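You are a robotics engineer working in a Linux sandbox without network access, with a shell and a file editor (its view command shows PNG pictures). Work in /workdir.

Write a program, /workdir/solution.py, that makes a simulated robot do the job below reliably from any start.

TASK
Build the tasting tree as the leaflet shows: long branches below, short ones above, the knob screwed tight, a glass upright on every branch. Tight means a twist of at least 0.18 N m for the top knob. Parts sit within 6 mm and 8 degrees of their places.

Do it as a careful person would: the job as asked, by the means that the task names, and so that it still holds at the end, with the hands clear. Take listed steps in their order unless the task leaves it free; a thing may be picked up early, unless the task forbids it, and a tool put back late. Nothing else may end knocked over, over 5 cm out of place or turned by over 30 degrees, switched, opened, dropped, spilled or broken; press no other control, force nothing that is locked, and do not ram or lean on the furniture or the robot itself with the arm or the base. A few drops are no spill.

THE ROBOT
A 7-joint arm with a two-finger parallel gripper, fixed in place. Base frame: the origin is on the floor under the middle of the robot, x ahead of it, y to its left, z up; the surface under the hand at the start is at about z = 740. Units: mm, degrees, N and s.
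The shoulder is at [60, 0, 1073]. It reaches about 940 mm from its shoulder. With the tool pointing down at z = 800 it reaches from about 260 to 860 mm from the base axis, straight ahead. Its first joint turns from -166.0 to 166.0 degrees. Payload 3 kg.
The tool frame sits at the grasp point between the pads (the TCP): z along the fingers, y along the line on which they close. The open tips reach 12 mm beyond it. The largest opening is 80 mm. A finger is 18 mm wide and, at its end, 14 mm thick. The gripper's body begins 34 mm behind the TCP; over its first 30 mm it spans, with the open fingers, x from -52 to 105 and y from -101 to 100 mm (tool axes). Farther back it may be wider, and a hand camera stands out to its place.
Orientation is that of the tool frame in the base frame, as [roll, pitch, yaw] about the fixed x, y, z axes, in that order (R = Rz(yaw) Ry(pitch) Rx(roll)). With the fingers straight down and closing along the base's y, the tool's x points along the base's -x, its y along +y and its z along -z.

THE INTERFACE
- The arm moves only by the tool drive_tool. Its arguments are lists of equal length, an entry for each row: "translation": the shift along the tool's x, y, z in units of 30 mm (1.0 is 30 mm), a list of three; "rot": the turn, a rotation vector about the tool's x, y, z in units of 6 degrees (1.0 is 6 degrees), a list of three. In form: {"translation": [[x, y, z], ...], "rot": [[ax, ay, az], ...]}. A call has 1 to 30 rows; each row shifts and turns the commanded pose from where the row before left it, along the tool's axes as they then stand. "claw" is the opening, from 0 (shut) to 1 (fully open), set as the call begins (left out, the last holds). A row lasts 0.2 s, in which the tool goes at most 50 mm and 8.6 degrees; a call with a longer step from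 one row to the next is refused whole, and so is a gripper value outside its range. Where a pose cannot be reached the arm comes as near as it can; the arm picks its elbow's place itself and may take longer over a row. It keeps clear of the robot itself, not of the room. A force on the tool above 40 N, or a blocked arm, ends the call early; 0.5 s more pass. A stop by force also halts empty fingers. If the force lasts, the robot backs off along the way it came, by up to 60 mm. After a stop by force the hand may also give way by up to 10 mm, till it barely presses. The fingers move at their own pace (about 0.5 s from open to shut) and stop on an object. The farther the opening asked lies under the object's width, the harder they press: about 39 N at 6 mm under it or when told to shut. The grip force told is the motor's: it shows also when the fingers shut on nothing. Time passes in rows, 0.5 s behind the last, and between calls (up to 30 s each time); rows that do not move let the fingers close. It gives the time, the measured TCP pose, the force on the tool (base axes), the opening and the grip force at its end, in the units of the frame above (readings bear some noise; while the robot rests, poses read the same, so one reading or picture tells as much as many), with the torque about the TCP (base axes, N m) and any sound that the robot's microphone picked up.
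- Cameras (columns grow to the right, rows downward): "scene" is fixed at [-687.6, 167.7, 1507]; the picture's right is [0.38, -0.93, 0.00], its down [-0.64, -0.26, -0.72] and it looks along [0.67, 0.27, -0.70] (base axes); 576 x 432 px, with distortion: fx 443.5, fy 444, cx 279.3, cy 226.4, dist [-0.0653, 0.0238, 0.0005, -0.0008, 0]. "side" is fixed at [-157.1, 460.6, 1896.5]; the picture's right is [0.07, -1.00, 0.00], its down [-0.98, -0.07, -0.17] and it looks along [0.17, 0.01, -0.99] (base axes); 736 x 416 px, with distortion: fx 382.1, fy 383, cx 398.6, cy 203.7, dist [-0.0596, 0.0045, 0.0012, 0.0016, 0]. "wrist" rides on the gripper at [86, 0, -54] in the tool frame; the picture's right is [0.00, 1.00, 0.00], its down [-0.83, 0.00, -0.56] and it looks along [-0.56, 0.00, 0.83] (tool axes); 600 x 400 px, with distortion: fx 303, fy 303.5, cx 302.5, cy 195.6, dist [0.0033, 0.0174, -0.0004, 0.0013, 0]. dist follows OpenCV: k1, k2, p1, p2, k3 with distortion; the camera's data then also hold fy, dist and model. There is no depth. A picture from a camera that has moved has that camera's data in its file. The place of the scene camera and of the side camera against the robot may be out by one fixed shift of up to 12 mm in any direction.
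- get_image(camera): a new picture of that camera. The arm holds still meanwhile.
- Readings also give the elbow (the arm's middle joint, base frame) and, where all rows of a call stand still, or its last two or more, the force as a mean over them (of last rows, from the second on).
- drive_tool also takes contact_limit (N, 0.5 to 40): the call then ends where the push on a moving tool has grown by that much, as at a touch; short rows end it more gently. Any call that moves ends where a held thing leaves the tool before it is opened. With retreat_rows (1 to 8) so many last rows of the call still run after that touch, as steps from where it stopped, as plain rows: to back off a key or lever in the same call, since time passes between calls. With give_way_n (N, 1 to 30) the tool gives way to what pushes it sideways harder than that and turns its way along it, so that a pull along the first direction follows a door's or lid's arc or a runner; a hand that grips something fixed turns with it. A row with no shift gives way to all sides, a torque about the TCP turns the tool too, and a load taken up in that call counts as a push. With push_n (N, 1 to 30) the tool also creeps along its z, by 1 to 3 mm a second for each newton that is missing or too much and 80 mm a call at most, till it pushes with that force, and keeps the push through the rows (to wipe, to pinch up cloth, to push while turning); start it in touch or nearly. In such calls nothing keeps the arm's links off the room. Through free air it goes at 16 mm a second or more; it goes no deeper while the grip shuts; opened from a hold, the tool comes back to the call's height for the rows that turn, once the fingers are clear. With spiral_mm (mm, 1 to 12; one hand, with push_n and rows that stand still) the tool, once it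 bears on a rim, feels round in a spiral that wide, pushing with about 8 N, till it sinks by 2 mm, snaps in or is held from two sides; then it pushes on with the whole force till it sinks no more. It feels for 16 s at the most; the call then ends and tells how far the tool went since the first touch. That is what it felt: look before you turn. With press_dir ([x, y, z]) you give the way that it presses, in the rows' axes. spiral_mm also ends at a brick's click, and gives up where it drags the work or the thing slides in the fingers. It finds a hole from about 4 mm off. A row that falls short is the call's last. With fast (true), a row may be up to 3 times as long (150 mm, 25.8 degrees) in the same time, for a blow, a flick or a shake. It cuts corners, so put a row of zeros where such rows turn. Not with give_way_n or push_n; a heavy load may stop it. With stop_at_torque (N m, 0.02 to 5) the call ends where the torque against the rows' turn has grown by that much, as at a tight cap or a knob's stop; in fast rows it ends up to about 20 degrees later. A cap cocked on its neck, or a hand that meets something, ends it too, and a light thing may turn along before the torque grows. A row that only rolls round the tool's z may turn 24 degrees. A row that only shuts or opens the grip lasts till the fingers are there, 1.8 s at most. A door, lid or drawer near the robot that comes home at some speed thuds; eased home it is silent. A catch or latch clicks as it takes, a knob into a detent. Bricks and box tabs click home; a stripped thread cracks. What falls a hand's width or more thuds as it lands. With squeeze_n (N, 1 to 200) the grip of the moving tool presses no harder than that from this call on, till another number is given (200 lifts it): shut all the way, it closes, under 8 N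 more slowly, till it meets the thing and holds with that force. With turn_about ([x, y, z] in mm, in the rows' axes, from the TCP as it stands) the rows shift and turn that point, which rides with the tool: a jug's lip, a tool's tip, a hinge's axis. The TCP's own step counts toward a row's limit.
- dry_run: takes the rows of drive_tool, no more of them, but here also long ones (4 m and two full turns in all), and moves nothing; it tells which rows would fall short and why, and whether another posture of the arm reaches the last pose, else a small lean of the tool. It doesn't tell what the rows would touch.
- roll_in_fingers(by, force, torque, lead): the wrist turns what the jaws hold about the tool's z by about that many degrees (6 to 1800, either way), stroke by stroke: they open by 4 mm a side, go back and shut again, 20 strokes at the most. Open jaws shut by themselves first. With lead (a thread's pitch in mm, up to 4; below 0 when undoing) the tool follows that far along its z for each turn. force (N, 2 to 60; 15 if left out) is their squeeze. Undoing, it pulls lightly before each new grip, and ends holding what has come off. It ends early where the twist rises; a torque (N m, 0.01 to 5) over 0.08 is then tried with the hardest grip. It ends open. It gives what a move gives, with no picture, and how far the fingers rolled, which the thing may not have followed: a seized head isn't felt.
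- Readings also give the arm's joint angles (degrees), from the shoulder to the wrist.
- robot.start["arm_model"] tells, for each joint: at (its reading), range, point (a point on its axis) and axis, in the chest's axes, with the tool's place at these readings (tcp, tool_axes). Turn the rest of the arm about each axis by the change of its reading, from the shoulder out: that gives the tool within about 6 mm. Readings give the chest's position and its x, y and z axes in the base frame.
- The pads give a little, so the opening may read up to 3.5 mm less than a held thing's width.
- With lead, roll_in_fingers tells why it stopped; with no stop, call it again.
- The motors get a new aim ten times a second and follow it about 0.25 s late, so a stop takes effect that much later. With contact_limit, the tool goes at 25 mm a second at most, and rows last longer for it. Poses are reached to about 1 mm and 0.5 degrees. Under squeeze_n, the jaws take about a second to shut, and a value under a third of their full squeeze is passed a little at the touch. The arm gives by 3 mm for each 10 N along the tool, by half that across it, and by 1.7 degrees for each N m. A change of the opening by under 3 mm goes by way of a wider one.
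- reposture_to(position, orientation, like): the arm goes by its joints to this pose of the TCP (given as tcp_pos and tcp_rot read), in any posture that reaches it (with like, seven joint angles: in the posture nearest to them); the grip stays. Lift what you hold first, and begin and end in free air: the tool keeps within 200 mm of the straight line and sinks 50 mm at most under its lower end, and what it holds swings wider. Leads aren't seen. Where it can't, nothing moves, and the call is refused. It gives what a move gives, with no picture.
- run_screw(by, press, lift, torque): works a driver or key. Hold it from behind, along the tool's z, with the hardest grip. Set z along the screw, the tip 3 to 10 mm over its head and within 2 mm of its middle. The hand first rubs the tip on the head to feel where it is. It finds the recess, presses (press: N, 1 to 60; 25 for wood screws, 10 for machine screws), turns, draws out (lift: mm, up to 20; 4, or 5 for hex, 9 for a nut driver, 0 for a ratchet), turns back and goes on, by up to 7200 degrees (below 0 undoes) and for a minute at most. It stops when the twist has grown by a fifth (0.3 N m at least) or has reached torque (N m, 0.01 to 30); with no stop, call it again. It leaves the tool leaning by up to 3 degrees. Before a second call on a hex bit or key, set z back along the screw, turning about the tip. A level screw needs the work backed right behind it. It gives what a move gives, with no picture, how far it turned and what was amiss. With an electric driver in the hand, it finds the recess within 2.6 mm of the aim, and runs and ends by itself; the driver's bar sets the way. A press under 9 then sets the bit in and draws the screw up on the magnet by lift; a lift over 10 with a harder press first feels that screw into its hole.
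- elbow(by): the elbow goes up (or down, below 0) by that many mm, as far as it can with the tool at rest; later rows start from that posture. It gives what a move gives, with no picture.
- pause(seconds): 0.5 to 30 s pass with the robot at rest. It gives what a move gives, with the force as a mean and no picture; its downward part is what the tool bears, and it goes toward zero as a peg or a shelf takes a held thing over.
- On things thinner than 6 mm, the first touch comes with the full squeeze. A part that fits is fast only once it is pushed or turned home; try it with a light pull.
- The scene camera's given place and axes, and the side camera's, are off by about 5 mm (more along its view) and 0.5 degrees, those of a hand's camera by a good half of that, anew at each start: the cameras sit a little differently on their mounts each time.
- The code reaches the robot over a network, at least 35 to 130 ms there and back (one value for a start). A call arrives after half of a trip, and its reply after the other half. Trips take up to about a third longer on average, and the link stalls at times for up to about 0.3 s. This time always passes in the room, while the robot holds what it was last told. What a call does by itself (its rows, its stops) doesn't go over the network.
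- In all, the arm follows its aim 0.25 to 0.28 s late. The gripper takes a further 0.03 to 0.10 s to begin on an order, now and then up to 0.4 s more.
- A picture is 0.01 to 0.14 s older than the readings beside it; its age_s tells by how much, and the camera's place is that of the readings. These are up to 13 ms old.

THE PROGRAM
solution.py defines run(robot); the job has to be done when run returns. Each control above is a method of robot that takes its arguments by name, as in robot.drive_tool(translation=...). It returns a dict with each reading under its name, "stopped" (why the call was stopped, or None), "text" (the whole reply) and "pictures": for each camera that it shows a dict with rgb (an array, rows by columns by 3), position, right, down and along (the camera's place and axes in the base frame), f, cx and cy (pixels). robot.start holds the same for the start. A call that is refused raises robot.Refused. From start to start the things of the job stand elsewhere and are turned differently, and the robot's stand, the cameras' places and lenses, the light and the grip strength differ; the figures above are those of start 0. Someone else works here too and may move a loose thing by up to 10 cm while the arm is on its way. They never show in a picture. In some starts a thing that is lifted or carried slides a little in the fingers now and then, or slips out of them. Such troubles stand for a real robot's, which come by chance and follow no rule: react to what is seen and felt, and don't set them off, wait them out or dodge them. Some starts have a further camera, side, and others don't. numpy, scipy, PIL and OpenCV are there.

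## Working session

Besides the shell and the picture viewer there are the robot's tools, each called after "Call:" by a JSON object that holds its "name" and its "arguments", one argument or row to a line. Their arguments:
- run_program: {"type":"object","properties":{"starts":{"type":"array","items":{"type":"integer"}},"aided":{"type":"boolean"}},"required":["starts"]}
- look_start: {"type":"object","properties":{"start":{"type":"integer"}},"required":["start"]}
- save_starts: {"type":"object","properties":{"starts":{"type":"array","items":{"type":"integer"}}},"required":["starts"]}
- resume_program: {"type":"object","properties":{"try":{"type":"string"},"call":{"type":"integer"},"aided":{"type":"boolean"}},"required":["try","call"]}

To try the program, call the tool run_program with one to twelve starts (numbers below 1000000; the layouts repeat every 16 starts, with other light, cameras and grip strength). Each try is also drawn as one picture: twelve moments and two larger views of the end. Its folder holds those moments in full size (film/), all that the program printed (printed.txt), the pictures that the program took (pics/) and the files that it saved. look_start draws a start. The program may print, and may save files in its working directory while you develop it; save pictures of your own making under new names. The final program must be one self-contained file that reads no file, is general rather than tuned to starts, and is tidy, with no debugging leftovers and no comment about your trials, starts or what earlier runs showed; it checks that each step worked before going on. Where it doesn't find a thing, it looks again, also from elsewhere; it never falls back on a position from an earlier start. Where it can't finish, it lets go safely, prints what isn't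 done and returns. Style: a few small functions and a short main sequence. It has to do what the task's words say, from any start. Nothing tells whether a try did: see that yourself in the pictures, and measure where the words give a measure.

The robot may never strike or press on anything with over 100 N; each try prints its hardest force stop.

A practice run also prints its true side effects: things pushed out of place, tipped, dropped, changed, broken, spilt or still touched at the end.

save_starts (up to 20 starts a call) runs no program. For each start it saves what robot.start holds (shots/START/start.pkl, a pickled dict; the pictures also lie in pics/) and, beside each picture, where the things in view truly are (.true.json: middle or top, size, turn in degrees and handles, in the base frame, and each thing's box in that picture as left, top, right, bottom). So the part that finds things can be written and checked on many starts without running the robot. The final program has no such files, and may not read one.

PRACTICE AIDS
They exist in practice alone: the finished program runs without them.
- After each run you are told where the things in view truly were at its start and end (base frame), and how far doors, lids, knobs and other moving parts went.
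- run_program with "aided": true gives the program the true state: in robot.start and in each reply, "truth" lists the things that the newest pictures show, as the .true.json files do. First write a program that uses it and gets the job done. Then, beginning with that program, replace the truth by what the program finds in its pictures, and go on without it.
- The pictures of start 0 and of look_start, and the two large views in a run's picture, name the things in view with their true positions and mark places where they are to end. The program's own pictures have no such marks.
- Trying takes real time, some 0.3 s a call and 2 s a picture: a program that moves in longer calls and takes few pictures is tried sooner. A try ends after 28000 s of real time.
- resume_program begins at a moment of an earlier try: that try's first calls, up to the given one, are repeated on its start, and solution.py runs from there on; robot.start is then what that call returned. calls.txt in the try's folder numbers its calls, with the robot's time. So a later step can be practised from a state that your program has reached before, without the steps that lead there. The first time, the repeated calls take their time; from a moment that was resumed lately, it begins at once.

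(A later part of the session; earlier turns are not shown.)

```bash
cd /workdir; cat src/d_plan.py src/e_cell.py
```

```text
# ---------------------------------------------------------------- room for the hand

PALM = [Box((-24, 24), (-102, 102), (-34, -60)), Box((-32, 32), (-104, 104), (-60, -125)),
        Box((-53, -24), (-17, 17), (-36, -80)), Box((74, 106), (-15, 15), (-45, -84)),
        Box((24, 80), (-7, 7), (-62, -100)), Box((-45, 45), (-45, 45), (-100, -270)),
        Box((-30, 30), (-92, 92), (-105, -165))]
FOREARM = Box((-55, 390), (-85, 85), (-52, 52))
UPPER_ARM_LENGTH, FOREARM_LENGTH = 326.6, 392.8
HOVER, LEAST_GAP = 60.0, 2.0
LOW_TOP, HIGH_TOP = TABLE_Z + 150, TABLE_Z + 295


def forearm_of(hand):
    """The forearm's frame, from the wrist towards the elbow, and the reach that the arm has to spare."""
    shoulder, back = np.r_[SHOULDER, SHOULDER_Z], apply(hand, [0, 0, -210])
    inward = shoulder - back - hand[:3, 2] * ((shoulder - back) @ hand[:3, 2])
    wrist = back + 88 * inward / np.linalg.norm(inward)
    span = np.linalg.norm(shoulder - wrist)
    bend = np.arccos(min((span ** 2 + FOREARM_LENGTH ** 2 - UPPER_ARM_LENGTH ** 2) / (2 * span * FOREARM_LENGTH), 1))
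    rise = np.degrees(bend + np.arcsin((shoulder - wrist)[2] / span))
    frame = shift(*wrist, rz=bearing(shoulder - wrist)) @ shift(ry=-rise)
    return frame, UPPER_ARM_LENGTH + FOREARM_LENGTH - span


def within_reach(hand):
    """The pose, drawn in towards the shoulder if the arm would be stretched."""
    while forearm_of(hand)[1] < 8:
        hand = shift(*(SHOULDER - hand[:2, 3]) / 200) @ hand
    return hand


class Room:
    """The free space that some parts leave for the wide open hand, or for the hand as it grips a kind of part."""

    def __init__(self, parts, kind=None):
        pads = fingers(HANDLING[kind].opening, HANDLING[kind].width) if kind else fingers(80)
        self.cloud = np.vstack([part.cloud for part in parts])
        self.boxes = np.array([(box.frame[:3, 3], box.half) for box in PALM + pads])
        self.corners, self.tips = (np.vstack([box.corners for box in some]) for some in (PALM, pads))

    def gap(self, hand):
        x, y, z = local = hand[:3, :3].T @ (self.cloud - hand[:3, 3]).T
        near = local[:, (np.abs(x - 25) < 100) & (np.abs(y) < 125) & (z < 30), None]
        outside = np.maximum(np.abs(near - self.boxes[:, 0].T[:, None]) - self.boxes[:, 1].T[:, None], 0)
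        high = self.cloud[self.cloud[:, 2] > hand[2, 3] + 40]
        return min(np.sqrt((outside ** 2).sum(0).min(initial=400)), apply(hand, self.corners)[:, 2].min() - TABLE_Z,
                   FOREARM.gap(apply(inverse(forearm_of(hand)[0]), high)).min(initial=99) - 5)

    def gap_round(self, kind, pose):
        local = apply(inverse(pose), self.cloud)
        return SHAPES[kind].gap(local[np.abs(local).max(1) < 140]).min(initial=30)

    def gap_over(self, kind, pose):
        """The least gap round a part that is lifted straight up from a pose."""
        return min(self.gap_round(kind, raised(pose, height)) for height in range(10, 200, 12))

    def cost(self, hand, top=LOW_TOP):
        """How awkward a pose is, with the way back from it and the way up to a height; infinite if it cannot be."""
        hover, gap = backed(hand, HOVER), 30
        forearms = [forearm_of(pose) for pose in (hand, hover, at_height(hand, top))]
        spare, crook = np.min([(spare, -frame[:3, 2] @ hand[:3, 2]) for frame, spare in forearms], axis=0)
        if spare < 0 or crook < -0.2 or apply(hand, self.tips)[:, 2].min() < TABLE_Z or abs(hand[2, 1]) > 0.6:
            return np.inf
        for pose in [hand, backed(hand, 25), hover] + [raised(hand, by) for by in (25, 70, 125)] + [raised(hover, 55)]:
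            gap = min(gap, self.gap(pose))
            if gap < LEAST_GAP:
                return np.inf
        turn = abs(wrist_turn(hand) - 50)
        return (0.25 * max(14 - gap, 0) ** 2 + turn / 40 + max(turn - 145, 0) / 3 + max(30 - spare, 0) / 3
                + 25 * max(0.35 - crook, 0) + 20 * abs(hand[2, 1]))


# ---------------------------------------------------------------- the leaflet's steps

class Handling(NamedTuple):
    grips: list      # hand poses in the part's frame, the best first
    turns: range     # the turns about its upright that leave the part the same
    width: float     # between the pads
    opening: float   # of the fingers on their way to and from the part
    squeeze: float   # N
    entry: float     # how high over its seat the part first meets the tree
    creep: float     # mm a row, from there down
    stop: float = 0  # how high over its seat the hand's way down ends
    pace: float = 38  # mm a row, while it is carried


def grips(point, headings, leans=(0, 10, -12, 20, -24, 30, -36, 40, -48, 50, -60)):
    return [hand_at(point, heading, lean) for lean in leans for heading in headings]


def bar_grips(*spots):
    return [grip for x, z in spots for grip in grips((x, 0, z), (180, 0))]


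ANY_TURN = range(0, 360, 15)
HANDLING = {
    "foot": Handling(grips((0, 0, 150), [45]), range(0, 360, 90), 7.3, 30, 200, 0, 1.5),
    "long branch": Handling(bar_grips((45, 24), (52, 29), (30, 29)), range(1), 8, 20, 200, 19, 1.1),
    "short branch": Handling(bar_grips((22, 26), (25, 29), (8, 29)), range(1), 8, 20, 200, 19, 1.1),
    "sleeve": Handling(grips((0, 0, 64), [0]), ANY_TURN, 23, 46, 200, 105, 3.0, 15, 25),
    "hub": Handling(grips((0, 0, 16), range(0, 90, 15)), range(0, 360, 90), 59, 80, 200, 35, 1.5),
    "knob": Handling(grips((0, 0, 24), [0]), ANY_TURN, 27, 50, 200, 11, 1.5, 6.5, 25),
    "glass": Handling(grips((0, 0, 60), [0]), ANY_TURN, 51, 70, 20, 10, 1.5),
}
LYING_GRIPS = {kind: grips(point, [0], (-66, -74))
               for kind, point in (("sleeve", (6, 0, 50)), ("knob", (4.5, 0, 25)), ("glass", (2, 0, 50)))}
UPSIDE_DOWN_GRIPS = grips((4.5, 0, 20), [0], (-125, -135))
KNOB_ON_ITS_SIDE = shift(z=13.8, ry=90) @ shift(z=-20)


class Place:
    """Where a part belongs, in the foot's frame; `pose` is where it was seen once it is there."""

    def __init__(self, kind, offset, on=None):
        self.kind, self.offset, self.on, self.pose = kind, offset, on, None

    @property
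    def seat(self):
        if self.on is None:
            return self.offset
        return (self.on.seat if self.on.pose is None else self.on.pose) @ self.offset


def leaflet_steps():
    """The places to be filled, step by step."""
    def branches(kind, level, on=None):
        return [Place(kind, shift(rz=90 * k) @ shift(SOCKET_RADIUS, 0, level - PEG), on) for k in range(4)]

    def glasses(branches):
        return [Place("glass", shift(DISH_AT[on.kind], 0, DISH_FLOOR), on) for on in branches]

    hub = Place("hub", shift(z=UPPER_HUB_TOP - 24, rz=45))
    long, short = branches("long branch", LOWER_HUB_TOP), branches("short branch", 24, hub)
    return [long, [Place("sleeve", shift(z=LOWER_HUB_TOP))], [hub], [Place("knob", shift(z=UPPER_HUB_TOP))],
            short, glasses(long), glasses(short)]


def tree_shape(members):
    """The foot with parts on it, given as kinds with poses."""
    return Shape([Placed(SHAPES[kind], pose) for kind, pose in [("foot", np.eye(4))] + members])
# ---------------------------------------------------------------- the work place

SWEEPS = ((495, 0, -17), (600, 60, -25), (420, 170, -34))
SEATED = (1, 1, 1, 0.3, 1, 1)
KNOB_TRAVEL = 5.5


def climb(hand, level):
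    """Poses from the hand's up to a level: straight up, or partly inwards where the reach ends."""
    top = at_height(hand, level)
    if top[2, 3] < hand[2, 3] + 2:
        return [hand]
    if forearm_of(top)[1] > 0 or level < LOW_TOP + 20:
        return [hand, top]
    return [hand, raised(hand, max(LOW_TOP - hand[2, 3], 2)), within_reach(top)]


def legs(corners):
    return [pose for a, b in zip(corners, corners[1:]) for pose in glide(a, b, 30.0)]


class Cell:
    """The arm, and what is known of the things round it."""

    def __init__(self, robot):
        self.robot, self.arm = robot, Arm(robot)
        self.drift, self.mount, self.calibrated = np.eye(4), np.eye(4), False
        self.steps, self.tight = leaflet_steps(), False
        self.leaflet, self.tree, self.loose, self.table, self.doubted = None, None, [], None, None
        self.held, self.grip, self.origin = None, None, None

    def places(self, filled):
        return [place for step in self.steps for place in step if (place.pose is not None) == filled]

    def due(self):
        """The empty places of the first step that is not done."""
        return next(filter(None, ([place for place in step if place.pose is None] for step in self.steps)), [])

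    def missing(self):
        return (collections.Counter(place.kind for place in self.places(False))
                - collections.Counter(part.kind for part in self.loose))

    def besides(self, *parts):
        return [part for part in [self.leaflet, self.tree, self.held] + self.loose if part and part not in parts]

    def fill(self, place, pose):
        place.pose = pose
        self.tree.shape = tree_shape([(place.kind, place.pose) for place in self.places(True)])

    # ------------------------------------------------------------ moving about

    def top(self):
        return self.tree.cloud[:, 2].max() if self.tree else TABLE_Z + 250

    def level(self):
        """The height of the hand at which it, and what it holds, pass over the tree."""
        return self.top() + 25 + (self.grip[2, 3] if self.held else 15)

    def clears(self, hands, parts):
        """Whether the hand at these poses, and what it holds, keep well off the parts."""
        if self.leaflet is None:
            return True
        room = Room([part for part in parts if part])
        return all(room.gap(hand) > 10 and (
            not self.held or room.gap_round(self.held.kind, hand @ inverse(self.grip)) > 10) for hand in hands)

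    def way_to(self, goal, turn):
        """Up, across where the leaflet lets the hand pass, and down; the wrist ends at the turn given."""
        step = HANDLING[self.held.kind].pace if self.held else 45.0
        for level in self.level() + np.arange(0, 200, 20):
            up, down = (climb(pose, level) for pose in (self.arm.aim, goal))
            *across, end = glide(up[-1], down[-1], step, turn - self.arm.wrist)
            across = [within_reach(hand) for hand in across] + [end]
            if self.clears(across, [self.leaflet]):
                break
        return legs(up) + across + legs(down[::-1])

    def go(self, goal, turn, **options):
        self.arm.follow(self.way_to(goal, turn), **options)
        if self.arm.reply["stopped"]:
            raise Trouble("a move was stopped: %s" % self.arm.reply["stopped"])
        return distance(self.arm.pose, goal) < 8 and np.linalg.norm(turn_of(inverse(goal) @ self.arm.pose)) < 3

    def unwind(self, turn=45.0):
        """Brings the arm back to its plain posture, high over the table, if it has wandered from that."""
        if abs(self.arm.reply["joint angles"][2]) > 35:
            angle = azimuth(self.arm.aim)
            rest = hand_at(apply(shift(*SHOULDER, rz=angle), [520, 0, TABLE_Z + 350]), angle + turn)
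            if not self.go(rest, turn):
                self.arm.follow(legs(climb(self.arm.aim, rest[2, 3])))
            before = np.round(self.arm.reply["joint angles"]), self.arm.reply["clock"]  #dev
            self.arm.straighten(rest)
            print("  unwind", *before, np.round(self.arm.reply["joint angles"]), self.arm.reply["clock"])  #dev

    def travel(self, goal, **options):
        """Goes to a pose over the top of things, in another posture if need be; tells whether the hand got there."""
        usual = wrist_turn(goal)
        if self.go(goal, usual, **options):
            return True
        for turn in [usual] + [other for other in (usual - 360, usual + 360) if -150 < other < 240]:
            print("  fell short", round(usual), round(turn), self.arm.reply["joint angles"])  #dev
            self.unwind(np.clip(turn, -90, 180))
            if self.go(goal, turn, **options):
                return True
        return False

    # ------------------------------------------------------------ looking

    def look(self):
        view = View(self.robot.get_image(camera="wrist")["pictures"]["wrist"], self.arm.pose, self.arm.opening)
        view.camera = self.drift @ view.stated @ self.mount
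        if self.held:
            self.held.pose = view.hand @ inverse(self.grip)
        return view

    def look_from(self, hand, **options):
        """A picture from a pose, or from as near it as the reach, the tree and the leaflet allow."""
        for _ in range(20):
            if self.clears([within_reach(hand)], [self.leaflet, self.tree]):
                break
            hand = hand @ shift(*-15 * CAMERA_LOOKS)
        self.travel(within_reach(hand), **options)
        return self.look()

    def look_round(self, point):
        """Close pictures of a point from four sides."""
        outward = bearing(point[:2] - SHOULDER)
        return [self.look_from(looking_at(point, outward + heading, lean, 250), claw=1.0)
                for heading, lean in ((170, 0), (90, -25), (0, 0), (-80, -25))]

    def overview(self, radius, turn, lean):
        """Pictures from high above, along the table as far as it is seen to go."""
        fixed = [View(picture) for name, picture in self.robot.start["pictures"].items() if name != "wrist"]
        angles, views = list(np.arange(-40.0, 111, 25)), []
        while True:
            top = table_top(fixed + views, 25.0)[:, :2] - SHOULDER
            spans = bearing(top[np.hypot(*top.T) < 750].T)
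            over = [angle for angle in angles if spans.min() + 5 < angle < spans.max() - 5]
            if not over:
                return views
            now = azimuth(self.arm.pose)
            angle = min(over if views else (over[0], over[-1]), key=lambda angle: abs(angle - now))
            angles.remove(angle)
            point = apply(shift(*SHOULDER, rz=angle), [radius, 0, TABLE_Z + 445])
            views.append(self.look_from(hand_at(point, angle + turn, lean), claw=1.0))

    # ------------------------------------------------------------ taking stock

    def refit(self, part, views, span=6.0, play=ON_TABLE):
        """Takes a part's pose from pictures, if they show it near where it was."""
        trial, others = part.copy(), self.besides(part)
        scan(trial, views, others, mesh(span, 1.0), yaws([0] if part.kind in ROUND else [0, -4, 4]))
        if not part.fallen:
            fit(trial, views, others, play)
        trace("refit", part, trial, views, others)  #dev
        if support(trial, views, others)[0] < SEEN:
            return False
        part.pose = trial.pose
        return True

    def check(self, place, views):
        """Records, and tells, whether the pictures show a part sitting in a place."""
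        self.fill(place, None)
        seat = raised(self.tree.pose @ place.seat, 0.6 * KNOB_TRAVEL * (place.kind == "knob" and not self.tight))
        part = Part(place.kind, seat)
        if self.refit(part, views, 3.0, SEATED) and distance(part.pose, seat) < 4.5 and tilt_of(part.pose) < 5:
            self.fill(place, inverse(self.tree.pose) @ part.pose if place.kind in DISH_AT else place.seat)
        return place.pose is not None

    def calibrate(self, views):
        """Finds how the camera sits on the hand, from pictures of the bare foot from four sides."""
        equations = np.vstack([np.hstack([np.eye(3), -view.hand[:3, :3]]) for view in views] + [np.eye(6)[2:3]])
        offsets = np.concatenate([view.hand[:3, 3] - view.stated[:3, 3] for view in views] + [[0]])
        drift, foot = shift(*np.linalg.lstsq(equations, offsets, rcond=None)[0][:3]), self.tree.copy()
        for view in views:
            view.camera = drift @ view.stated
        scan(foot, views, [], mesh(9, 1.5), yaws([0]))
        fit(foot, views, play=(5, 5, 3, 0, 0, 5), reaches=(8, 6, 4, 3, 2, 1.5, 1.5), mount_play=(3, 3, 5, .5, .5, .5))
        trace("calibrate", self.tree, foot, views, [])  #dev
        if min(support(foot, [view])[0] for view in views) < 0.55:
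            raise Trouble("the foot did not stay in its place")
        self.drift, self.mount = drift, inverse(drift @ views[0].stated) @ views[0].camera
        self.tree.pose, self.calibrated = foot.pose, True

    def inspect(self):
        """Takes the tree's pose from close pictures, and checks its glasses and the places that are due."""
        views = self.look_round(np.r_[self.tree.at[:2], self.top() - 105])
        if not self.calibrated:
            self.calibrate(views)
        elif not self.refit(self.tree, views):
            raise Trouble("the tree did not stay in its place")
        for place in itertools.chain(*self.steps):
            if place in self.due() or place.kind == "glass" and place.pose is not None:
                self.check(place, views)
        return views

    def find_tree(self, views, grid):
        """Tells whether the pictures show the foot, in its old place or anywhere else."""
        if self.places(True) and self.refit(self.tree, views):
            return True
        found = find_foot(self.tree or Part("foot", np.eye(4)), views, grid, [self.leaflet])
        if found and self.calibrated:
            found.pose[2, 3] = self.tree.at[2]
        self.tree = found or self.tree
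        return found is not None

    def search_fallen(self, views):
        """Looks closely at what stands out from the table and the tree, for parts that are missing."""
        near = self.tree.at + mesh(150, 6.0)
        points = np.vstack([table_top(views, 6.0) + [0, 0, z] for z in (10, 22)]
                           + [near + [0, 0, z] for z in range(34, 200, 12)])
        for spot in strange_spots(views, points, self.besides()):
            if self.missing():
                close = self.look_round(spot)
                others = [other for other in self.besides() if other is self.leaflet
                          or np.linalg.norm(other.at - spot) < 280]
                part = best_seen([find_fallen(kind, spot, close, others) for kind in self.missing()], close, others)
                trace("fallen", Part(part.kind, shift(*spot)), part, close, others)  #dev
                if part.score > SEEN:
                    self.loose.append(part)

    def survey(self):
        """Finds the leaflet, the tree and the loose parts, from other sides too if some are missing."""
        seen, close, self.loose = [], [], []
        for sweep in SWEEPS:
            views = self.overview(*sweep)
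            seen += views
            self.leaflet, self.table, grid = find_leaflet(seen), table_top(seen, 20.0), table_top(seen, 3.0)
            if not close and self.find_tree(views, grid):
                close = self.inspect()
                for view in seen:
                    view.camera = self.drift @ view.stated @ self.mount
            if close:
                grid[:, 2] = self.table[:, 2] = self.tree.at[2]
                self.loose += [part for part in find_parts(self.missing(), views, grid, self.besides())
                               if not (self.doubted and distance(part.pose, self.doubted.pose) < 20)]
                if self.missing() and sweep != SWEEPS[0]:
                    self.search_fallen(seen + close)
                if not self.missing():
                    return
        if not close:
            raise Trouble("the foot was not found")
```

```bash
cd /workdir; cat src/f_choose.py src/g_steps.py
```

```text
# ---------------------------------------------------------------- choosing how to move a part

class Plan(NamedTuple):
    grip: np.ndarray   # the hand in the part's frame
    pick: np.ndarray   # the part's pose, in the like turn that goes with the grip
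    index: int         # of the seat
    turn: np.ndarray   # of the part on that seat


def ranked(room, kind, poses, grip, top=LOW_TOP):
    """Costs, indices and turns of the poses at which a part can be held in a grip, the best first."""
    options = [(room.cost(pose @ turn @ grip, top), index, turn)
               for index, pose in enumerate(poses) for turn in yaws(HANDLING[kind].turns)]
    return sorted((option for option in options if option[0] < np.inf), key=lambda option: option[0])


def upside_down(part):
    return part.kind == "knob" and tilt_of(part.pose) > 120


def grips_for(part):
    if upside_down(part):
        return UPSIDE_DOWN_GRIPS
    return LYING_GRIPS[part.kind] if part.kind in ROUND and tilt_of(part.pose) > 45 else HANDLING[part.kind].grips


def mounting_grips(part):
    """On the tree a branch needs the camera outside."""
    return [grip for grip in grips_for(part) if not (part.kind in DISH_AT and grip[0, 0] < 0)]


def make_plan(cell, part, seats, grips, loose):
    """The easiest way to bring a part to one of some seats that avoids the loose parts given."""
    room, options = Room([cell.leaflet, cell.tree] + loose, part.kind), []
    taken = [bool(loose) and Room(loose).gap_round(part.kind, seat) < 5 for seat in seats]
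    for rank, grip in enumerate(grips):
        picks = ranked(room, part.kind, [part.pose], grip)
        puts = picks and [put for put in ranked(room, part.kind, seats, grip, HIGH_TOP) if not taken[put[1]]]
        if puts:
            options.append((picks[0][0] + puts[0][0] + 6 * rank / len(grips), grip, picks, puts))
        if len(options) > 2 and min(option[0] for option in options) < 4:
            break
    cell.unwind()
    for _, grip, picks, puts in sorted(options, key=lambda option: option[0])[:8]:
        for _, _, turn in (picks[::2] + picks[1::2])[:8]:
            hand = part.pose @ turn @ grip
            fetch = [backed(hand, HOVER), hand, at_height(hand, LOW_TOP)]
            if cell.arm.can_pass(fetch):
                for _, index, seated in puts[:6]:
                    goal = seats[index] @ seated @ grip
                    if cell.arm.can_pass([fetch[-1], at_height(goal, HIGH_TOP), goal, backed(goal, HOVER)]):
                        return Plan(grip, part.pose @ turn, index, seated)
                break
    return None


def blockers(part, plan, seat, loose):
    """The loose parts that are in the way of a plan."""
    rooms = [(other, Room([other], part.kind)) for other in loose]
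    return [other for other, room in rooms if room.gap_round(part.kind, seat) < 5
            or room.cost(plan.pick @ plan.grip) + room.cost(seat @ plan.turn @ plan.grip) == np.inf]


def crowded_out(cell, part):
    """Whether the growing tree would come too near a loose part, or leave no way to grip it."""
    if np.linalg.norm((part.at - cell.tree.at)[:2]) > 300:
        return False
    places = list(itertools.chain(*cell.steps))
    before = itertools.takewhile(lambda place: place.kind != part.kind, places)
    whole, then = (Part("foot", cell.tree.pose, tree_shape([(place.kind, place.seat) for place in some]))
                   for some in (places, before))
    room = Room([cell.leaflet, then], part.kind)
    if Room([whole]).gap_round(part.kind, part.pose) < 6 or room.gap_over(part.kind, part.pose) < 6:
        return True
    return not any(room.cost(part.pose @ turn @ grip) < 35
                   for grip in mounting_grips(part) for turn in yaws(HANDLING[part.kind].turns))


def hemmed_in(cell, pose):
    """Whether the leaflet or the arm's reach would keep the hand from some place of a tree at this pose."""
    members = []
    for step in cell.steps:
        kind = step[0].kind
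        room = Room([cell.leaflet, Part("foot", pose, tree_shape(members))], kind)
        hands = [turn @ grip for grip in mounting_grips(Part(kind, pose)) for turn in yaws(HANDLING[kind].turns)
                 if grip[2, 2] < -0.85]
        for place in step:
            seat = raised(pose @ place.seat, HANDLING[kind].stop)
            if Room([cell.leaflet]).gap_over(kind, seat) < 3 or all(
                    room.cost(seat @ hand, HIGH_TOP) == np.inf for hand in hands):
                return True
        members += [(kind, place.seat) for place in step]
    return False


def can_grip(cell, part, foot):
    room = Room([cell.leaflet, Part("foot", foot)], part.kind)
    return any(ranked(room, part.kind, [part.pose], grip) for grip in grips_for(part))


def way_to_room(cell, stuck):
    """The shortest free shift of the bare foot that gives room for the tree and to grip some parts, or None."""
    room, foot = Room(cell.besides(cell.tree)), cell.tree.pose
    for way in sorted(mesh(120, 15.0), key=np.linalg.norm):
        if (all(room.gap_round("foot", shift(*way * t) @ foot) > 4 for t in (0.25, 0.5, 0.75, 1))
                and inset(cell, (foot[:3, 3] + way)[None, :2])[0] > 90
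                and all(all(can_grip(cell, part, pose) for part in stuck) and not hemmed_in(cell, pose)
                        for pose in (shift(*way) @ foot, shift(*0.75 * way) @ foot))):
            return way
    return None


def inset(cell, spots):
    """How far inside the table's edge some spots are."""
    edges = ConvexHull(cell.table[:, :2]).equations
    return -(spots @ edges[:, :2].T + edges[:, 2]).max(1)


def free_seats(cell, part):
    """Poses on a roomy spot of the table, from which the part is easy to fetch."""
    spots = cell.table[:, :2]
    radius, angle = np.hypot(*(spots - SHOULDER).T), bearing((spots - SHOULDER).T)
    room = KDTree(np.vstack([other.cloud[:, :2] for other in cell.besides(part)])).query(spots)[0]
    merit = np.minimum(room, 150) - 0.03 * np.hypot(*(spots - part.at[:2]).T) - 0.1 * np.abs(radius - 600)
    merit -= np.maximum(270 - np.hypot(*(spots - cell.tree.at[:2]).T), 0)
    merit[(inset(cell, spots) < 75) | (radius < 370) | (radius > 740) | (angle > 118)] = -np.inf
    best = merit.argmax()
    if upside_down(part):
        return [shift(*cell.table[best], rz=turn) @ KNOB_ON_ITS_SIDE for turn in range(0, 360, 30)]
    if part.kind not in DISH_AT:
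        return [shift(*cell.table[best])]
    middle = shift(-0.6 * DISH_AT[part.kind])
    return [shift(*cell.table[best], rz=angle[best] + turn) @ middle for turn in range(120, 361, 30)]
# ---------------------------------------------------------------- handling parts

PITCH, TWIST, ROLL_FROM = 1.25, 0.26, 150.0


def check_hold(arm, kind):
    if abs(arm.opening - HANDLING[kind].width) > 4.5:
        raise Trouble("the %s is not between the fingers" % kind)


def check_grip(cell, view):
    """Takes the held part's pose in the fingers from a picture; it may have slid or swung there."""
    kind, rated = cell.held.kind, []
    check_hold(cell.arm, kind)
    shape = Shape([Placed(SHAPES[kind], inverse(cell.grip))])
    for search in (False, True):
        held = Part(kind, view.hand, shape)
        if search:
            shifts = mesh(12, 1.0, np.array([[0, 0, 1.0], view.hand[:3, 0] / 2])) - [0, 0, 9]
            scan(held, [view], [], shifts, [shift(ry=angle) for angle in range(-36, 37, 3)])
        fit(held, [view], play=(3, 0.5, 3, 0.5, 4, 1), reaches=(8, 6, 4, 3, 2))
        rated.append((support(held, [view])[0] - 0.03 * search, held.pose @ inverse(cell.grip)))
        if rated[0][0] > 0.6:
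            break
    score, pose = max(rated, key=lambda pair: pair[0])
    trace("inhand", cell.held, Part(kind, pose), [view], [])  #dev
    if score < 0.35:
        raise Trouble("the %s is not seen in the fingers" % kind)
    cell.held.pose, cell.grip = pose, inverse(pose) @ view.hand


def align(arm, goal):
    """Steps up to a pose till the hand stands there well."""
    for _ in range(3):
        if not arm.move(goal, 4.0, still=2, contact_limit=6):
            raise Trouble("the hand met something")
        if np.linalg.norm((arm.pose - goal)[:2, 3]) < 0.9:
            return


def reach_for(cell, part, grip):
    """Brings the open fingers round a part, after a look at it from close by; gives the hand's goal."""
    arm = cell.arm
    if not cell.travel(backed(part.pose @ grip, HOVER), claw=HANDLING[part.kind].opening / 80):
        raise Trouble("the %s is out of reach" % part.kind)
    if not cell.refit(part, [cell.look()]):
        cell.doubted = part
        raise Trouble("the %s is not where it was" % part.kind)
    goal = part.pose @ grip
    if not arm.follow(glide(arm.aim, backed(goal, 35), 5.0, ease=False)
                      + glide(backed(goal, 35), goal, 5.0, ease=False) + [goal], contact_limit=4):
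        raise Trouble("the hand met something on its way to the %s" % part.kind)
    return goal


def pick(cell, part, plan):
    arm = cell.arm
    part.pose = plan.pick
    goal = reach_for(cell, part, plan.grip)
    arm.rest(5, claw=0.0, squeeze_n=HANDLING[part.kind].squeeze)
    tell(cell, "shut", goal)  #dev
    check_hold(arm, part.kind)
    cell.loose.remove(part)
    cell.held, cell.grip, cell.origin = part, inverse(part.pose) @ arm.pose, goal
    cell.grip[:3, 3] -= cell.grip[:3, 1] * (cell.grip[:3, 1] @ (cell.grip - plan.grip)[:3, 3])
    if not arm.move(raised(arm.aim, 20), 5.0, contact_limit=8):
        cell.held = None
        raise Trouble("the %s did not come up" % part.kind)
    check_hold(arm, part.kind)


def back_off(arm):
    arm.follow(glide(arm.aim, backed(arm.aim, 20), 5.0, ease=False)
               + glide(backed(arm.aim, 20), backed(arm.aim, HOVER), 15.0))


def release(cell):
    cell.arm.rest(4, claw=HANDLING[cell.held.kind].opening / 80)
    cell.held = None
    back_off(cell.arm)


def set_down(cell, goal):
    """Stands the held part on the table, where the hand's pose for that is about known."""
    arm = cell.arm
    if not cell.travel(raised(goal, 85)):
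        raise Trouble("the place for the %s is out of reach" % cell.held.kind)
    if arm.move(raised(goal, 8), 5.0, contact_limit=4):
        arm.move(raised(goal, -8), 1.5, contact_limit=3)
    tell(cell, "set down", goal)  #dev
    release(cell)


def park(cell, part):
    """Puts a loose part on a free spot of the table; tells whether there was a way to do that."""
    seats = free_seats(cell, part)
    plan = make_plan(cell, part, seats, grips_for(part), [p for p in cell.loose if p is not part])
    if plan is None or part.parked > 1:
        return False
    print("Moving a %s to a free spot." % part.kind)
    pick(cell, part, plan)
    seat = seats[plan.index] @ plan.turn
    if part.fallen:
        check_grip(cell, cell.look_from(raised(seat @ cell.grip, 85)))
    set_down(cell, seat @ cell.grip)
    part.pose, part.fallen, part.parked = seat, tilt_of(seat) > 45, part.parked + 1
    cell.loose.append(part)
    if not cell.refit(part, [cell.look()]):
        raise Trouble("the %s did not stay where it was put" % part.kind)
    return True


def shift_foot(cell, way):
    """Carries the bare foot by its rod, just off the table."""
    arm, foot, grip = cell.arm, cell.tree, HANDLING["foot"].grips[0]
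    options = ranked(Room(cell.besides(foot), "foot"), "foot", [foot.pose], grip)
    if not options:
        raise Trouble("the foot cannot be gripped")
    print("Moving the foot to where the tree has room.")
    start = reach_for(cell, foot, options[0][2] @ grip)
    arm.rest(5, claw=0.0, squeeze_n=200)
    check_hold(arm, "foot")
    end = shift(*way) @ start
    if arm.follow(glide(start, raised(start, 12), 2.0) + [shift(*way * t) @ raised(start, 12)
                                                          for t in np.linspace(0, 1, 20)]):
        tell(cell, "carried", end)  #dev
        arm.move(end, 1.5, still=2)
    tell(cell, "foot down", end)  #dev
    arm.rest(4, claw=HANDLING["foot"].opening / 80)
    back_off(arm)
    foot.pose = shift(*way) @ foot.pose
    cell.inspect()


def look_at_tree(cell, hand):
    """From beside the pose, where the held part hides little, checks the grip and the tree's place."""
    room = Room([cell.leaflet])
    sides = [within_reach(at_height(hand, cell.level()) @ shift(y=side)) for side in (-125, 125)]
    view = cell.look_from(min(sides, key=lambda side: room.cost(side) + distance(side, cell.arm.aim) / 100))
    check_grip(cell, view)
    known = cell.tree.pose
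    if not cell.refit(cell.tree, [view], 8.0):
        raise Trouble("the tree is not where it was")
    if distance(cell.tree.pose, known) < 2 and abs(turn_of(inverse(known) @ cell.tree.pose)[2]) < 1.5:
        cell.tree.pose = known


def push_home(cell, seat):
    """Pushes the held part down, feeling for the hole where it gets no farther; tells whether it is home."""
    arm, kind = cell.arm, cell.held.kind
    way, height, spirals = HANDLING[kind], np.inf, 0 if kind == "glass" else 2

    def way_left():
        return (arm.pose @ inverse(cell.grip) - seat)[2, 3] - way.stop

    for limit in (4, 6, 6, 6, 6, 6):
        upright = seat @ shift(ry=-0.7 * (kind in DISH_AT))
        upright[:3, 3] = (arm.aim @ inverse(cell.grip))[:3, 3]
        end = raised(upright, seat[2, 3] + way.stop - 4 - upright[2, 3])
        poses = glide(upright @ cell.grip, end @ cell.grip, way.creep, ease=False)
        arm.follow(poses + poses[-1:], give_way_n=1, contact_limit=limit)
        tell(cell, "pushed", seat @ cell.grip)  #dev
        check_hold(arm, kind)
        stuck = way_left() > height - 1.5
        if way_left() < (min(4.5, (way.entry - way.stop) / 2) if stuck else 2.2):
            return True
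        if stuck and not spirals:
            return False
        if stuck:
            spirals -= 1
            arm.rest(5, 1.0, push_n=4, spiral_mm=4, press_dir=(-arm.aim[2, :3]).tolist())
            tell(cell, "spiral", seat @ cell.grip)  #dev
        height = way_left()
        if height < 2.2:
            return True
    return False


def has_swung(cell):
    """Whether a held branch has turned in the fingers instead of going into its socket."""
    if cell.held.kind in DISH_AT:
        check_grip(cell, cell.look())
    return cell.held.kind in DISH_AT and tilt_of(cell.held.pose) > 7


def lower(cell, seat):
    """Brings the held part down on its seat, or else up again; tells whether it is home."""
    arm, kind = cell.arm, cell.held.kind
    entry = HANDLING[kind].entry
    if Room([cell.leaflet, cell.tree], kind).gap(raised(seat @ cell.grip, HANDLING[kind].stop)) <= 0:
        raise Trouble("the %s has moved too far in the fingers" % kind)
    if not cell.travel(raised(seat @ cell.grip, max(cell.level() - (seat @ cell.grip)[2, 3], entry + 8))):
        raise Trouble("the place of the %s is out of reach" % kind)
    if not arm.move(raised(seat @ cell.grip, entry + 8), 5.0, contact_limit=5):
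        raise Trouble("the %s met something over the tree" % kind)
    view = cell.look()
    check_grip(cell, view)
    print("  tree under the hand %.2f/%d" % support(cell.tree, [view], [cell.held]))  #dev
    if support(cell.tree, [view], [cell.held])[0] < 0.25:
        raise Trouble("the tree is not under the hand")
    align(arm, raised(seat @ cell.grip, entry + 4))
    if push_home(cell, seat) and not has_swung(cell):
        return True
    arm.move(raised(arm.aim, seat[2, 3] + entry + 8 - (arm.aim @ inverse(cell.grip))[2, 3]), 3.0)
    return False


def mount(cell, part, place, plan):
    """Fetches a part, puts it in its place on the tree, and checks that it sits there."""
    pick(cell, part, plan)
    for _ in range(3):
        look_at_tree(cell, cell.tree.pose @ place.seat @ plan.turn @ cell.grip)
        if lower(cell, cell.tree.pose @ place.seat @ plan.turn):
            release(cell)
            if not cell.check(place, [cell.look()]):
                raise Trouble("the %s does not sit in its place" % part.kind)
            return
    raise Trouble("the %s would not go in" % part.kind)


def takes_twist(arm):
    """Whether the knob, turned slowly in the hardest grip, stands up to the twist that counts as tight."""
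    arm.rest(5, 1.0, claw=0.0, squeeze_n=200)
    check_hold(arm, "knob")
    start = arm.pose  #dev
    print("  torque", arm.reply["torque"])  #dev
    arm.follow([arm.aim @ shift(rz=0.4 * row) for row in range(1, 31)], stop_at_torque=TWIST)
    print("  twist", arm.reply["torque"], arm.reply["stopped"], six(inverse(start) @ arm.pose), arm.reply["text"][-200:])  #dev
    return "torque" in (arm.reply["stopped"] or "")


def roll_tight(cell):
    """Starts the gripped knob on its thread, and rolls it down; tells whether it has become tight."""
    arm = cell.arm
    arm.follow([arm.aim @ shift(rz=min(7.5 * row, 60)) for row in range(1, 11)], 1.0, push_n=4, stop_at_torque=0.1)
    for _ in range(6):
        tell(cell, "roll", cell.tree.pose)  #dev
        arm.note(cell.robot.roll_in_fingers(by=1080, force=15, lead=PITCH, torque=TWIST))
        tell(cell, "roll end", cell.tree.pose)  #dev
        why = arm.reply["stopped"]
        if why and "twist" not in why:
            return False
        if why and takes_twist(arm):
            return True
    return False


def tighten(cell, place):
    """Screws down the knob that stands on the stud, and checks that it has gone down."""
    arm, seat = cell.arm, raised(cell.tree.pose @ place.seat, KNOB_TRAVEL)
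    goal = hand_at((seat @ HANDLING["knob"].grips[0])[:3, 3], azimuth(seat) + ROLL_FROM)
    cell.unwind(ROLL_FROM)
    if not cell.travel(backed(goal, 40), claw=0.6):
        raise Trouble("the knob on the tree is out of reach")
    if not cell.check(place, [cell.look()]):
        raise Trouble("the knob is not on the stud")
    align(arm, goal)
    arm.rest(5, claw=0.0, squeeze_n=200)
    check_hold(arm, "knob")
    cell.tight = roll_tight(cell)
    tell(cell, "rolled", cell.tree.pose)  #dev
    arm.rest(4, 1.0, claw=0.55)
    back_off(arm)
    if not (cell.check(place, [cell.look()]) and cell.tight):
        raise Trouble("the knob is not screwed down tight")
```

```bash
cd /workdir; cat src/h_main.py devtail.py devlog.py x_scen.py lib.py ed.py
```

```text
# ---------------------------------------------------------------- the job

MOST_SETBACKS = 6


def make_way(cell, part, seats, grips):
    """Parks a loose part that is in the way of bringing this one to some seats; tells whether one was moved."""
    plan, others = make_plan(cell, part, seats, grips, []), [p for p in cell.loose if p is not part]
    return bool(plan) and any(park(cell, other) for other in blockers(part, plan, seats[plan.index], others))


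def clear_away(cell, part):
    """Parks a part, and before it what is in the way of that; tells whether it was moved."""
    while not park(cell, part):
        if not make_way(cell, part, free_seats(cell, part), grips_for(part)):
            return False
    return True


def advance(cell):
    """Puts the next part on the tree, or else clears the way for it."""
    places = cell.due()
    kind = places[0].kind
    seats = [raised(cell.tree.pose @ place.seat, HANDLING[kind].stop) for place in places]
    parts = sorted((part for part in cell.loose if part.kind == kind), key=lambda p: distance(p.pose, cell.tree.pose))
    for part in parts:
        plan = make_plan(cell, part, seats, mounting_grips(part), [p for p in cell.loose if p is not part])
        if plan:
            return mount(cell, part, places[plan.index], plan)
    if not any(make_way(cell, part, seats, mounting_grips(part)) or clear_away(cell, part) for part in parts):
        raise Trouble("found no %s that can be brought to the tree" % kind)


def clear_hand(cell):
    """Puts back what is still in the hand, opens it, and lifts it clear."""
    arm = cell.arm
    arm.rest(5)
    if cell.held and arm.opening > 3:
        set_down(cell, cell.origin)
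    cell.held = None
    arm.rest(3, claw=min(arm.opening + 10, 80) / 80)
    arm.follow(legs(climb(arm.aim, cell.level())))


def make_room(cell):
    """Stands up fallen parts, and moves what the tree would grow over, or the foot if the tree has no room."""
    for part in list(cell.loose):
        if part.fallen or crowded_out(cell, part):
            clear_away(cell, part)
    stuck = [part for part in cell.loose if crowded_out(cell, part) and not can_grip(cell, part, cell.tree.pose)]
    if not cell.places(True) and (stuck or hemmed_in(cell, cell.tree.pose)):
        way = way_to_room(cell, stuck)
        if way is not None:
            shift_foot(cell, way)
            make_room(cell)


def build(cell):
    """Looks at everything afresh, does the steps that are left, and inspects the tree."""
    clear_hand(cell)
    cell.unwind()
    cell.survey()
    cell.doubted = None
    print([p.kind[0] for p in cell.loose])  #dev
    make_room(cell)
    while cell.due():
        save(cell)  #dev
        knob = next((place for place in cell.places(True) if place.kind == "knob"), None)
        if knob and not cell.tight:
            tighten(cell, knob)
        else:
            advance(cell)
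    cell.inspect()
    if cell.due():
        raise Trouble("a glass is no longer in its place")


def give_up(cell):
    try:
        clear_hand(cell)
    except (Trouble, cell.robot.Refused) as trouble:
        print("The hand could not be cleared: %s." % trouble)
    left = collections.Counter(place.kind for place in cell.places(False))
    notes = ["%d x %s not in place" % (count, kind) for kind, count in left.items()]
    print("Not done: %s." % ("; ".join(notes + ["the knob is not tight"] * (not cell.tight)) or "the last inspection"))


def run(robot):
    robot = devlog.Rec(robot)  #dev
    cell, setbacks = Cell(robot), collections.Counter()
    while max(setbacks.values(), default=0) < MOST_SETBACKS:
        try:
            build(cell)
            print("The tree is built, with the knob tight and a glass on every branch.")
            return
        except (Trouble, robot.Refused) as trouble:
            print("Setback: %s." % trouble)
            setbacks[len(cell.places(True))] += 1
    give_up(cell)
"dev helpers, exec'd after the sources"
import sys,pickle,os,time
sys.path.insert(0,'/workdir')
import devlog
np.set_printoptions(precision=2,suppress=True,linewidth=170)
CELL=[None]
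T0=time.time()
def save(cell,name=None):
    name=name or 'p%d'%len(cell.places(True));P=[p for p in [cell.leaflet,cell.tree,cell.held]+cell.loose]
    pickle.dump(dict(st={k:getattr(cell,k) for k in('drift','mount','table','grip','origin')},parts=[p and (p.kind,p.pose) for p in P],places=[p.pose for s in cell.steps for p in s],aim=cell.arm.aim),open(name+'.ck','wb'))
    print('CK',name,'call',cell.robot.n,'t',cell.arm.reply['clock'],'real',round(time.time()-T0))
def trace(tag,part,trial,views,others):
    sc=support(trial,views,others);print(f'  {tag} {part.kind} #{SHOT[0]}',six(inverse(part.pose)@trial.pose),f'{sc[0]:.2f}/{sc[1]}');shot(views[-1],[trial],others)
def six(p): return np.r_[p[:3,3],turn_of(p)]
def tell(cell,tag,ref=None):
    r=cell.arm.reply;a=cell.arm
    print(tag,'t',r['clock'],'F',a.force,'w',r['gripper_width'],'' if ref is None else np.r_[(a.pose-ref)[:3,3],turn_of(inverse(ref)@a.pose)],(r['stopped'] or '')[11:50],{k[:150]:v for k,v in r.items() if k not in KNOWN and not k.startswith('stopped in')} or '')
KNOWN={'clock','tcp_pos','tcp_rot','wrist_force','torque','gripper_width','gripper_force','joint angles','elbow','stopped','text','pictures','truth','mean force','chest position','chest axes','stops so far',"joints allow a turn about the tool's z of"}
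SHOT=[0]
def shot(view,parts,others=None):
    im=(255*(view.lens['rgb'][:,:,::-1]/255.)**.7).astype(np.uint8).copy()
    for p in parts:
        for u in view.outline(p,parts if others is None else others)[1]: cv2.circle(im,tuple(np.round(u*16).astype(int).tolist()),8,(255,0,255),-1,cv2.LINE_AA,4)
    cv2.imwrite('shot%03d.jpg'%SHOT[0],im);SHOT[0]+=1
"""Development only: records every call of a run so that it can be replayed offline."""
import pickle,time
class Rec:
    def __init__(s,robot):
        s._r=robot;s.start=robot.start;s.Refused=robot.Refused;s._f=open('log.pkl','wb');pickle.dump(('start',{},robot.start),s._f);s.n=0
    def __getattr__(s,name):
        def call(**kw):
            try: r=getattr(s._r,name)(**kw)
            except s.Refused as e:
                pickle.dump((name,kw,e.args),s._f);s._f.flush();raise
            s.n+=1;s.last=r;pickle.dump((name,kw,r),s._f);s._f.flush();return r
        return call
def load(d):
    out=[]
    with open(d+'/log.pkl','rb') as f:
        while True:
            try: out.append(pickle.load(f))
            except EOFError: return out
class End(BaseException): pass
class Replay:
    class Refused(Exception): pass
    def __init__(s,d):
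        s.log=load(d);s.start=s.log[0][2];s.n=0
    def __getattr__(s,name):
        def call(**kw):
            s.n+=1
            if s.n>=len(s.log): raise End('log over')
            n,k,r=s.log[s.n]
            if n!=name: raise End(f'diverged at {s.n}: {name} instead of {n}')
            if isinstance(r,tuple): raise s.Refused(*r)
            return r
        return call
_build=build
def which(robot):
    import glob
    for f in glob.glob('/workdir/shots/*/start.pkl'):
        s=pickle.load(open(f,'rb'))
        if s['pictures']['wrist']['f']==robot.start['pictures']['wrist']['f'] and s['pictures']['scene']['f']==robot.start['pictures']['scene']['f']: return int(f.split('/')[-2])
DONE=[]
def first(cell,kind): return [p for p in cell.loose if p.kind==kind and not p.fallen and not p.parked][0]
def put(cell,part,grips_,poses,drop=0):
    spot=free_seats(cell,part)[0][:3,3]
    seats=[shift(*spot,rz=a)@poses for a in range(0,360,30)]
    plan=make_plan(cell,part,seats,grips_,[p for p in cell.loose if p is not part]);assert plan
    pick(cell,part,plan);seat=seats[plan.index]@plan.turn
    if drop: cell.travel(raised(seat@cell.grip,drop));cell.arm.rest(4,claw=HANDLING[part.kind].opening/80);cell.held=None
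    else: set_down(cell,seat@cell.grip)
    part.pose=seat;part.fallen=True;cell.loose.append(part)
def scenario(cell,n):
    if n==17:
        room=Room(cell.besides(cell.tree));foot=cell.tree.pose
        ways=[w for w in sorted(mesh(75,15.),key=lambda w:-np.linalg.norm(w)) if np.linalg.norm(w)<80 and all(room.gap_round('foot',shift(*w*t)@foot)>6 for t in (.25,.5,.75,1)) and inset(cell,(foot[:3,3]+w)[None,:2])[0]>90]
        print('WAY',ways[0]);shift_foot(cell,ways[0])
    if n in (35,101):
        put(cell,first(cell,'knob'),grips((0,0,26),[0],(30,20)),shift(z=17,ry=75)@shift(z=-20))
    if n==35:
        cell.survey();k=[p for p in cell.loose if p.kind=='knob'][0];print('KNOB',tilt_of(k.pose))
        put(cell,k,UPSIDE_DOWN_GRIPS,shift(z=21,ry=160)@shift(z=-20))
    if n==230:
        for kind in ('long branch','short branch','hub','long branch','short branch'):
            p=first(cell,kind);put(cell,p,grips_for(p),np.eye(4),200)
def build(cell):
    if not DONE:
        clear_hand(cell);cell.survey();n=which(cell.robot);print('SCENARIO',n)
        try: scenario(cell,n)
        except AssertionError: print('no scenario plan')
        DONE.append(1)
    _build(cell)
"dev: loads the sources as one module"
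import glob as _g
for _f in sorted(_g.glob('/workdir/src/[a-y]_*.py')): exec(compile(open(_f).read(),_f,'exec'))
np.set_printoptions(precision=2,suppress=True,linewidth=170)
import devlog,json,pickle
from mont import mont
def pose_of(r):
    p=shift(*r['tcp_pos']);p[:3,:3]=Rotation.from_euler('xyz',r['tcp_rot'],degrees=True).as_matrix();return p
def views_of(d,mount=np.eye(4),drift=(0,0,0)):
    L=devlog.load(d);V=[];last=None
    for i,(n,k,r) in enumerate(L):
        if not isinstance(r,dict): continue
        if 'tcp_pos' in r: last=r
        if 'wrist' in (r.get('pictures') or {}):
            v=View(r['pictures']['wrist'],pose_of(last),last['gripper_width']);v.camera=shift(*drift)@v.stated@mount;v.call=i;v.truth=r.get('truth');V.append(v)
    return V,L
NAMES={'tree foot':'foot','trunk sleeve':'sleeve','upper hub':'hub','tasting glass':'glass'}
def truth_part(t):
    k=NAMES.get(t['name'],t['name']);c=t['centre'];p=shift(c[0],c[1],c[2]-t['size'][2]/2,rz=t['yaw'])
    if 'branch' in k: p=p@shift(-(t['size'][0]/2-3.7))
    return Part(k,p)
def draw(view,parts,Z=1,others=None,crop=False,size=400):
    im=(255*(view.lens['rgb'][:,:,::-1]/255.)**.7).astype(np.uint8);uv=[view.outline(p,parts if others is None else others)[1] for p in parts];uv=np.vstack(uv+[np.zeros((0,2))])
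    if crop and len(uv):
        lo,hi=uv.min(0),uv.max(0);Z=size/((hi-lo).max()+24);m=(lo+hi)/2;A=np.array([[Z,0,size/2-Z*m[0]],[0,Z,size/2-Z*m[1]]]);sz=(size,size)
    elif crop: return np.zeros((size,size,3),np.uint8)
    else: A=np.array([[Z,0,0],[0,Z,0.]]);sz=(int(im.shape[1]*Z),int(im.shape[0]*Z))
    im=cv2.warpAffine(im,A,sz,flags=cv2.INTER_CUBIC)
    for u in uv: cv2.circle(im,tuple(np.round((A@np.r_[u,1])*16).astype(int).tolist()),12 if Z>1.2 else 6,(255,0,255),-1,cv2.LINE_AA,4)
    return im
def survey_dir(s): return f'/workdir/runs/00{7 if s<8 else 8}_start{s}'
def sub(f,a,b,n=1):
    s=open('/workdir/src/'+f).read();assert s.count(a)==n,(f,a,s.count(a));open('/workdir/src/'+f,'w').write(s.replace(a,b))
```

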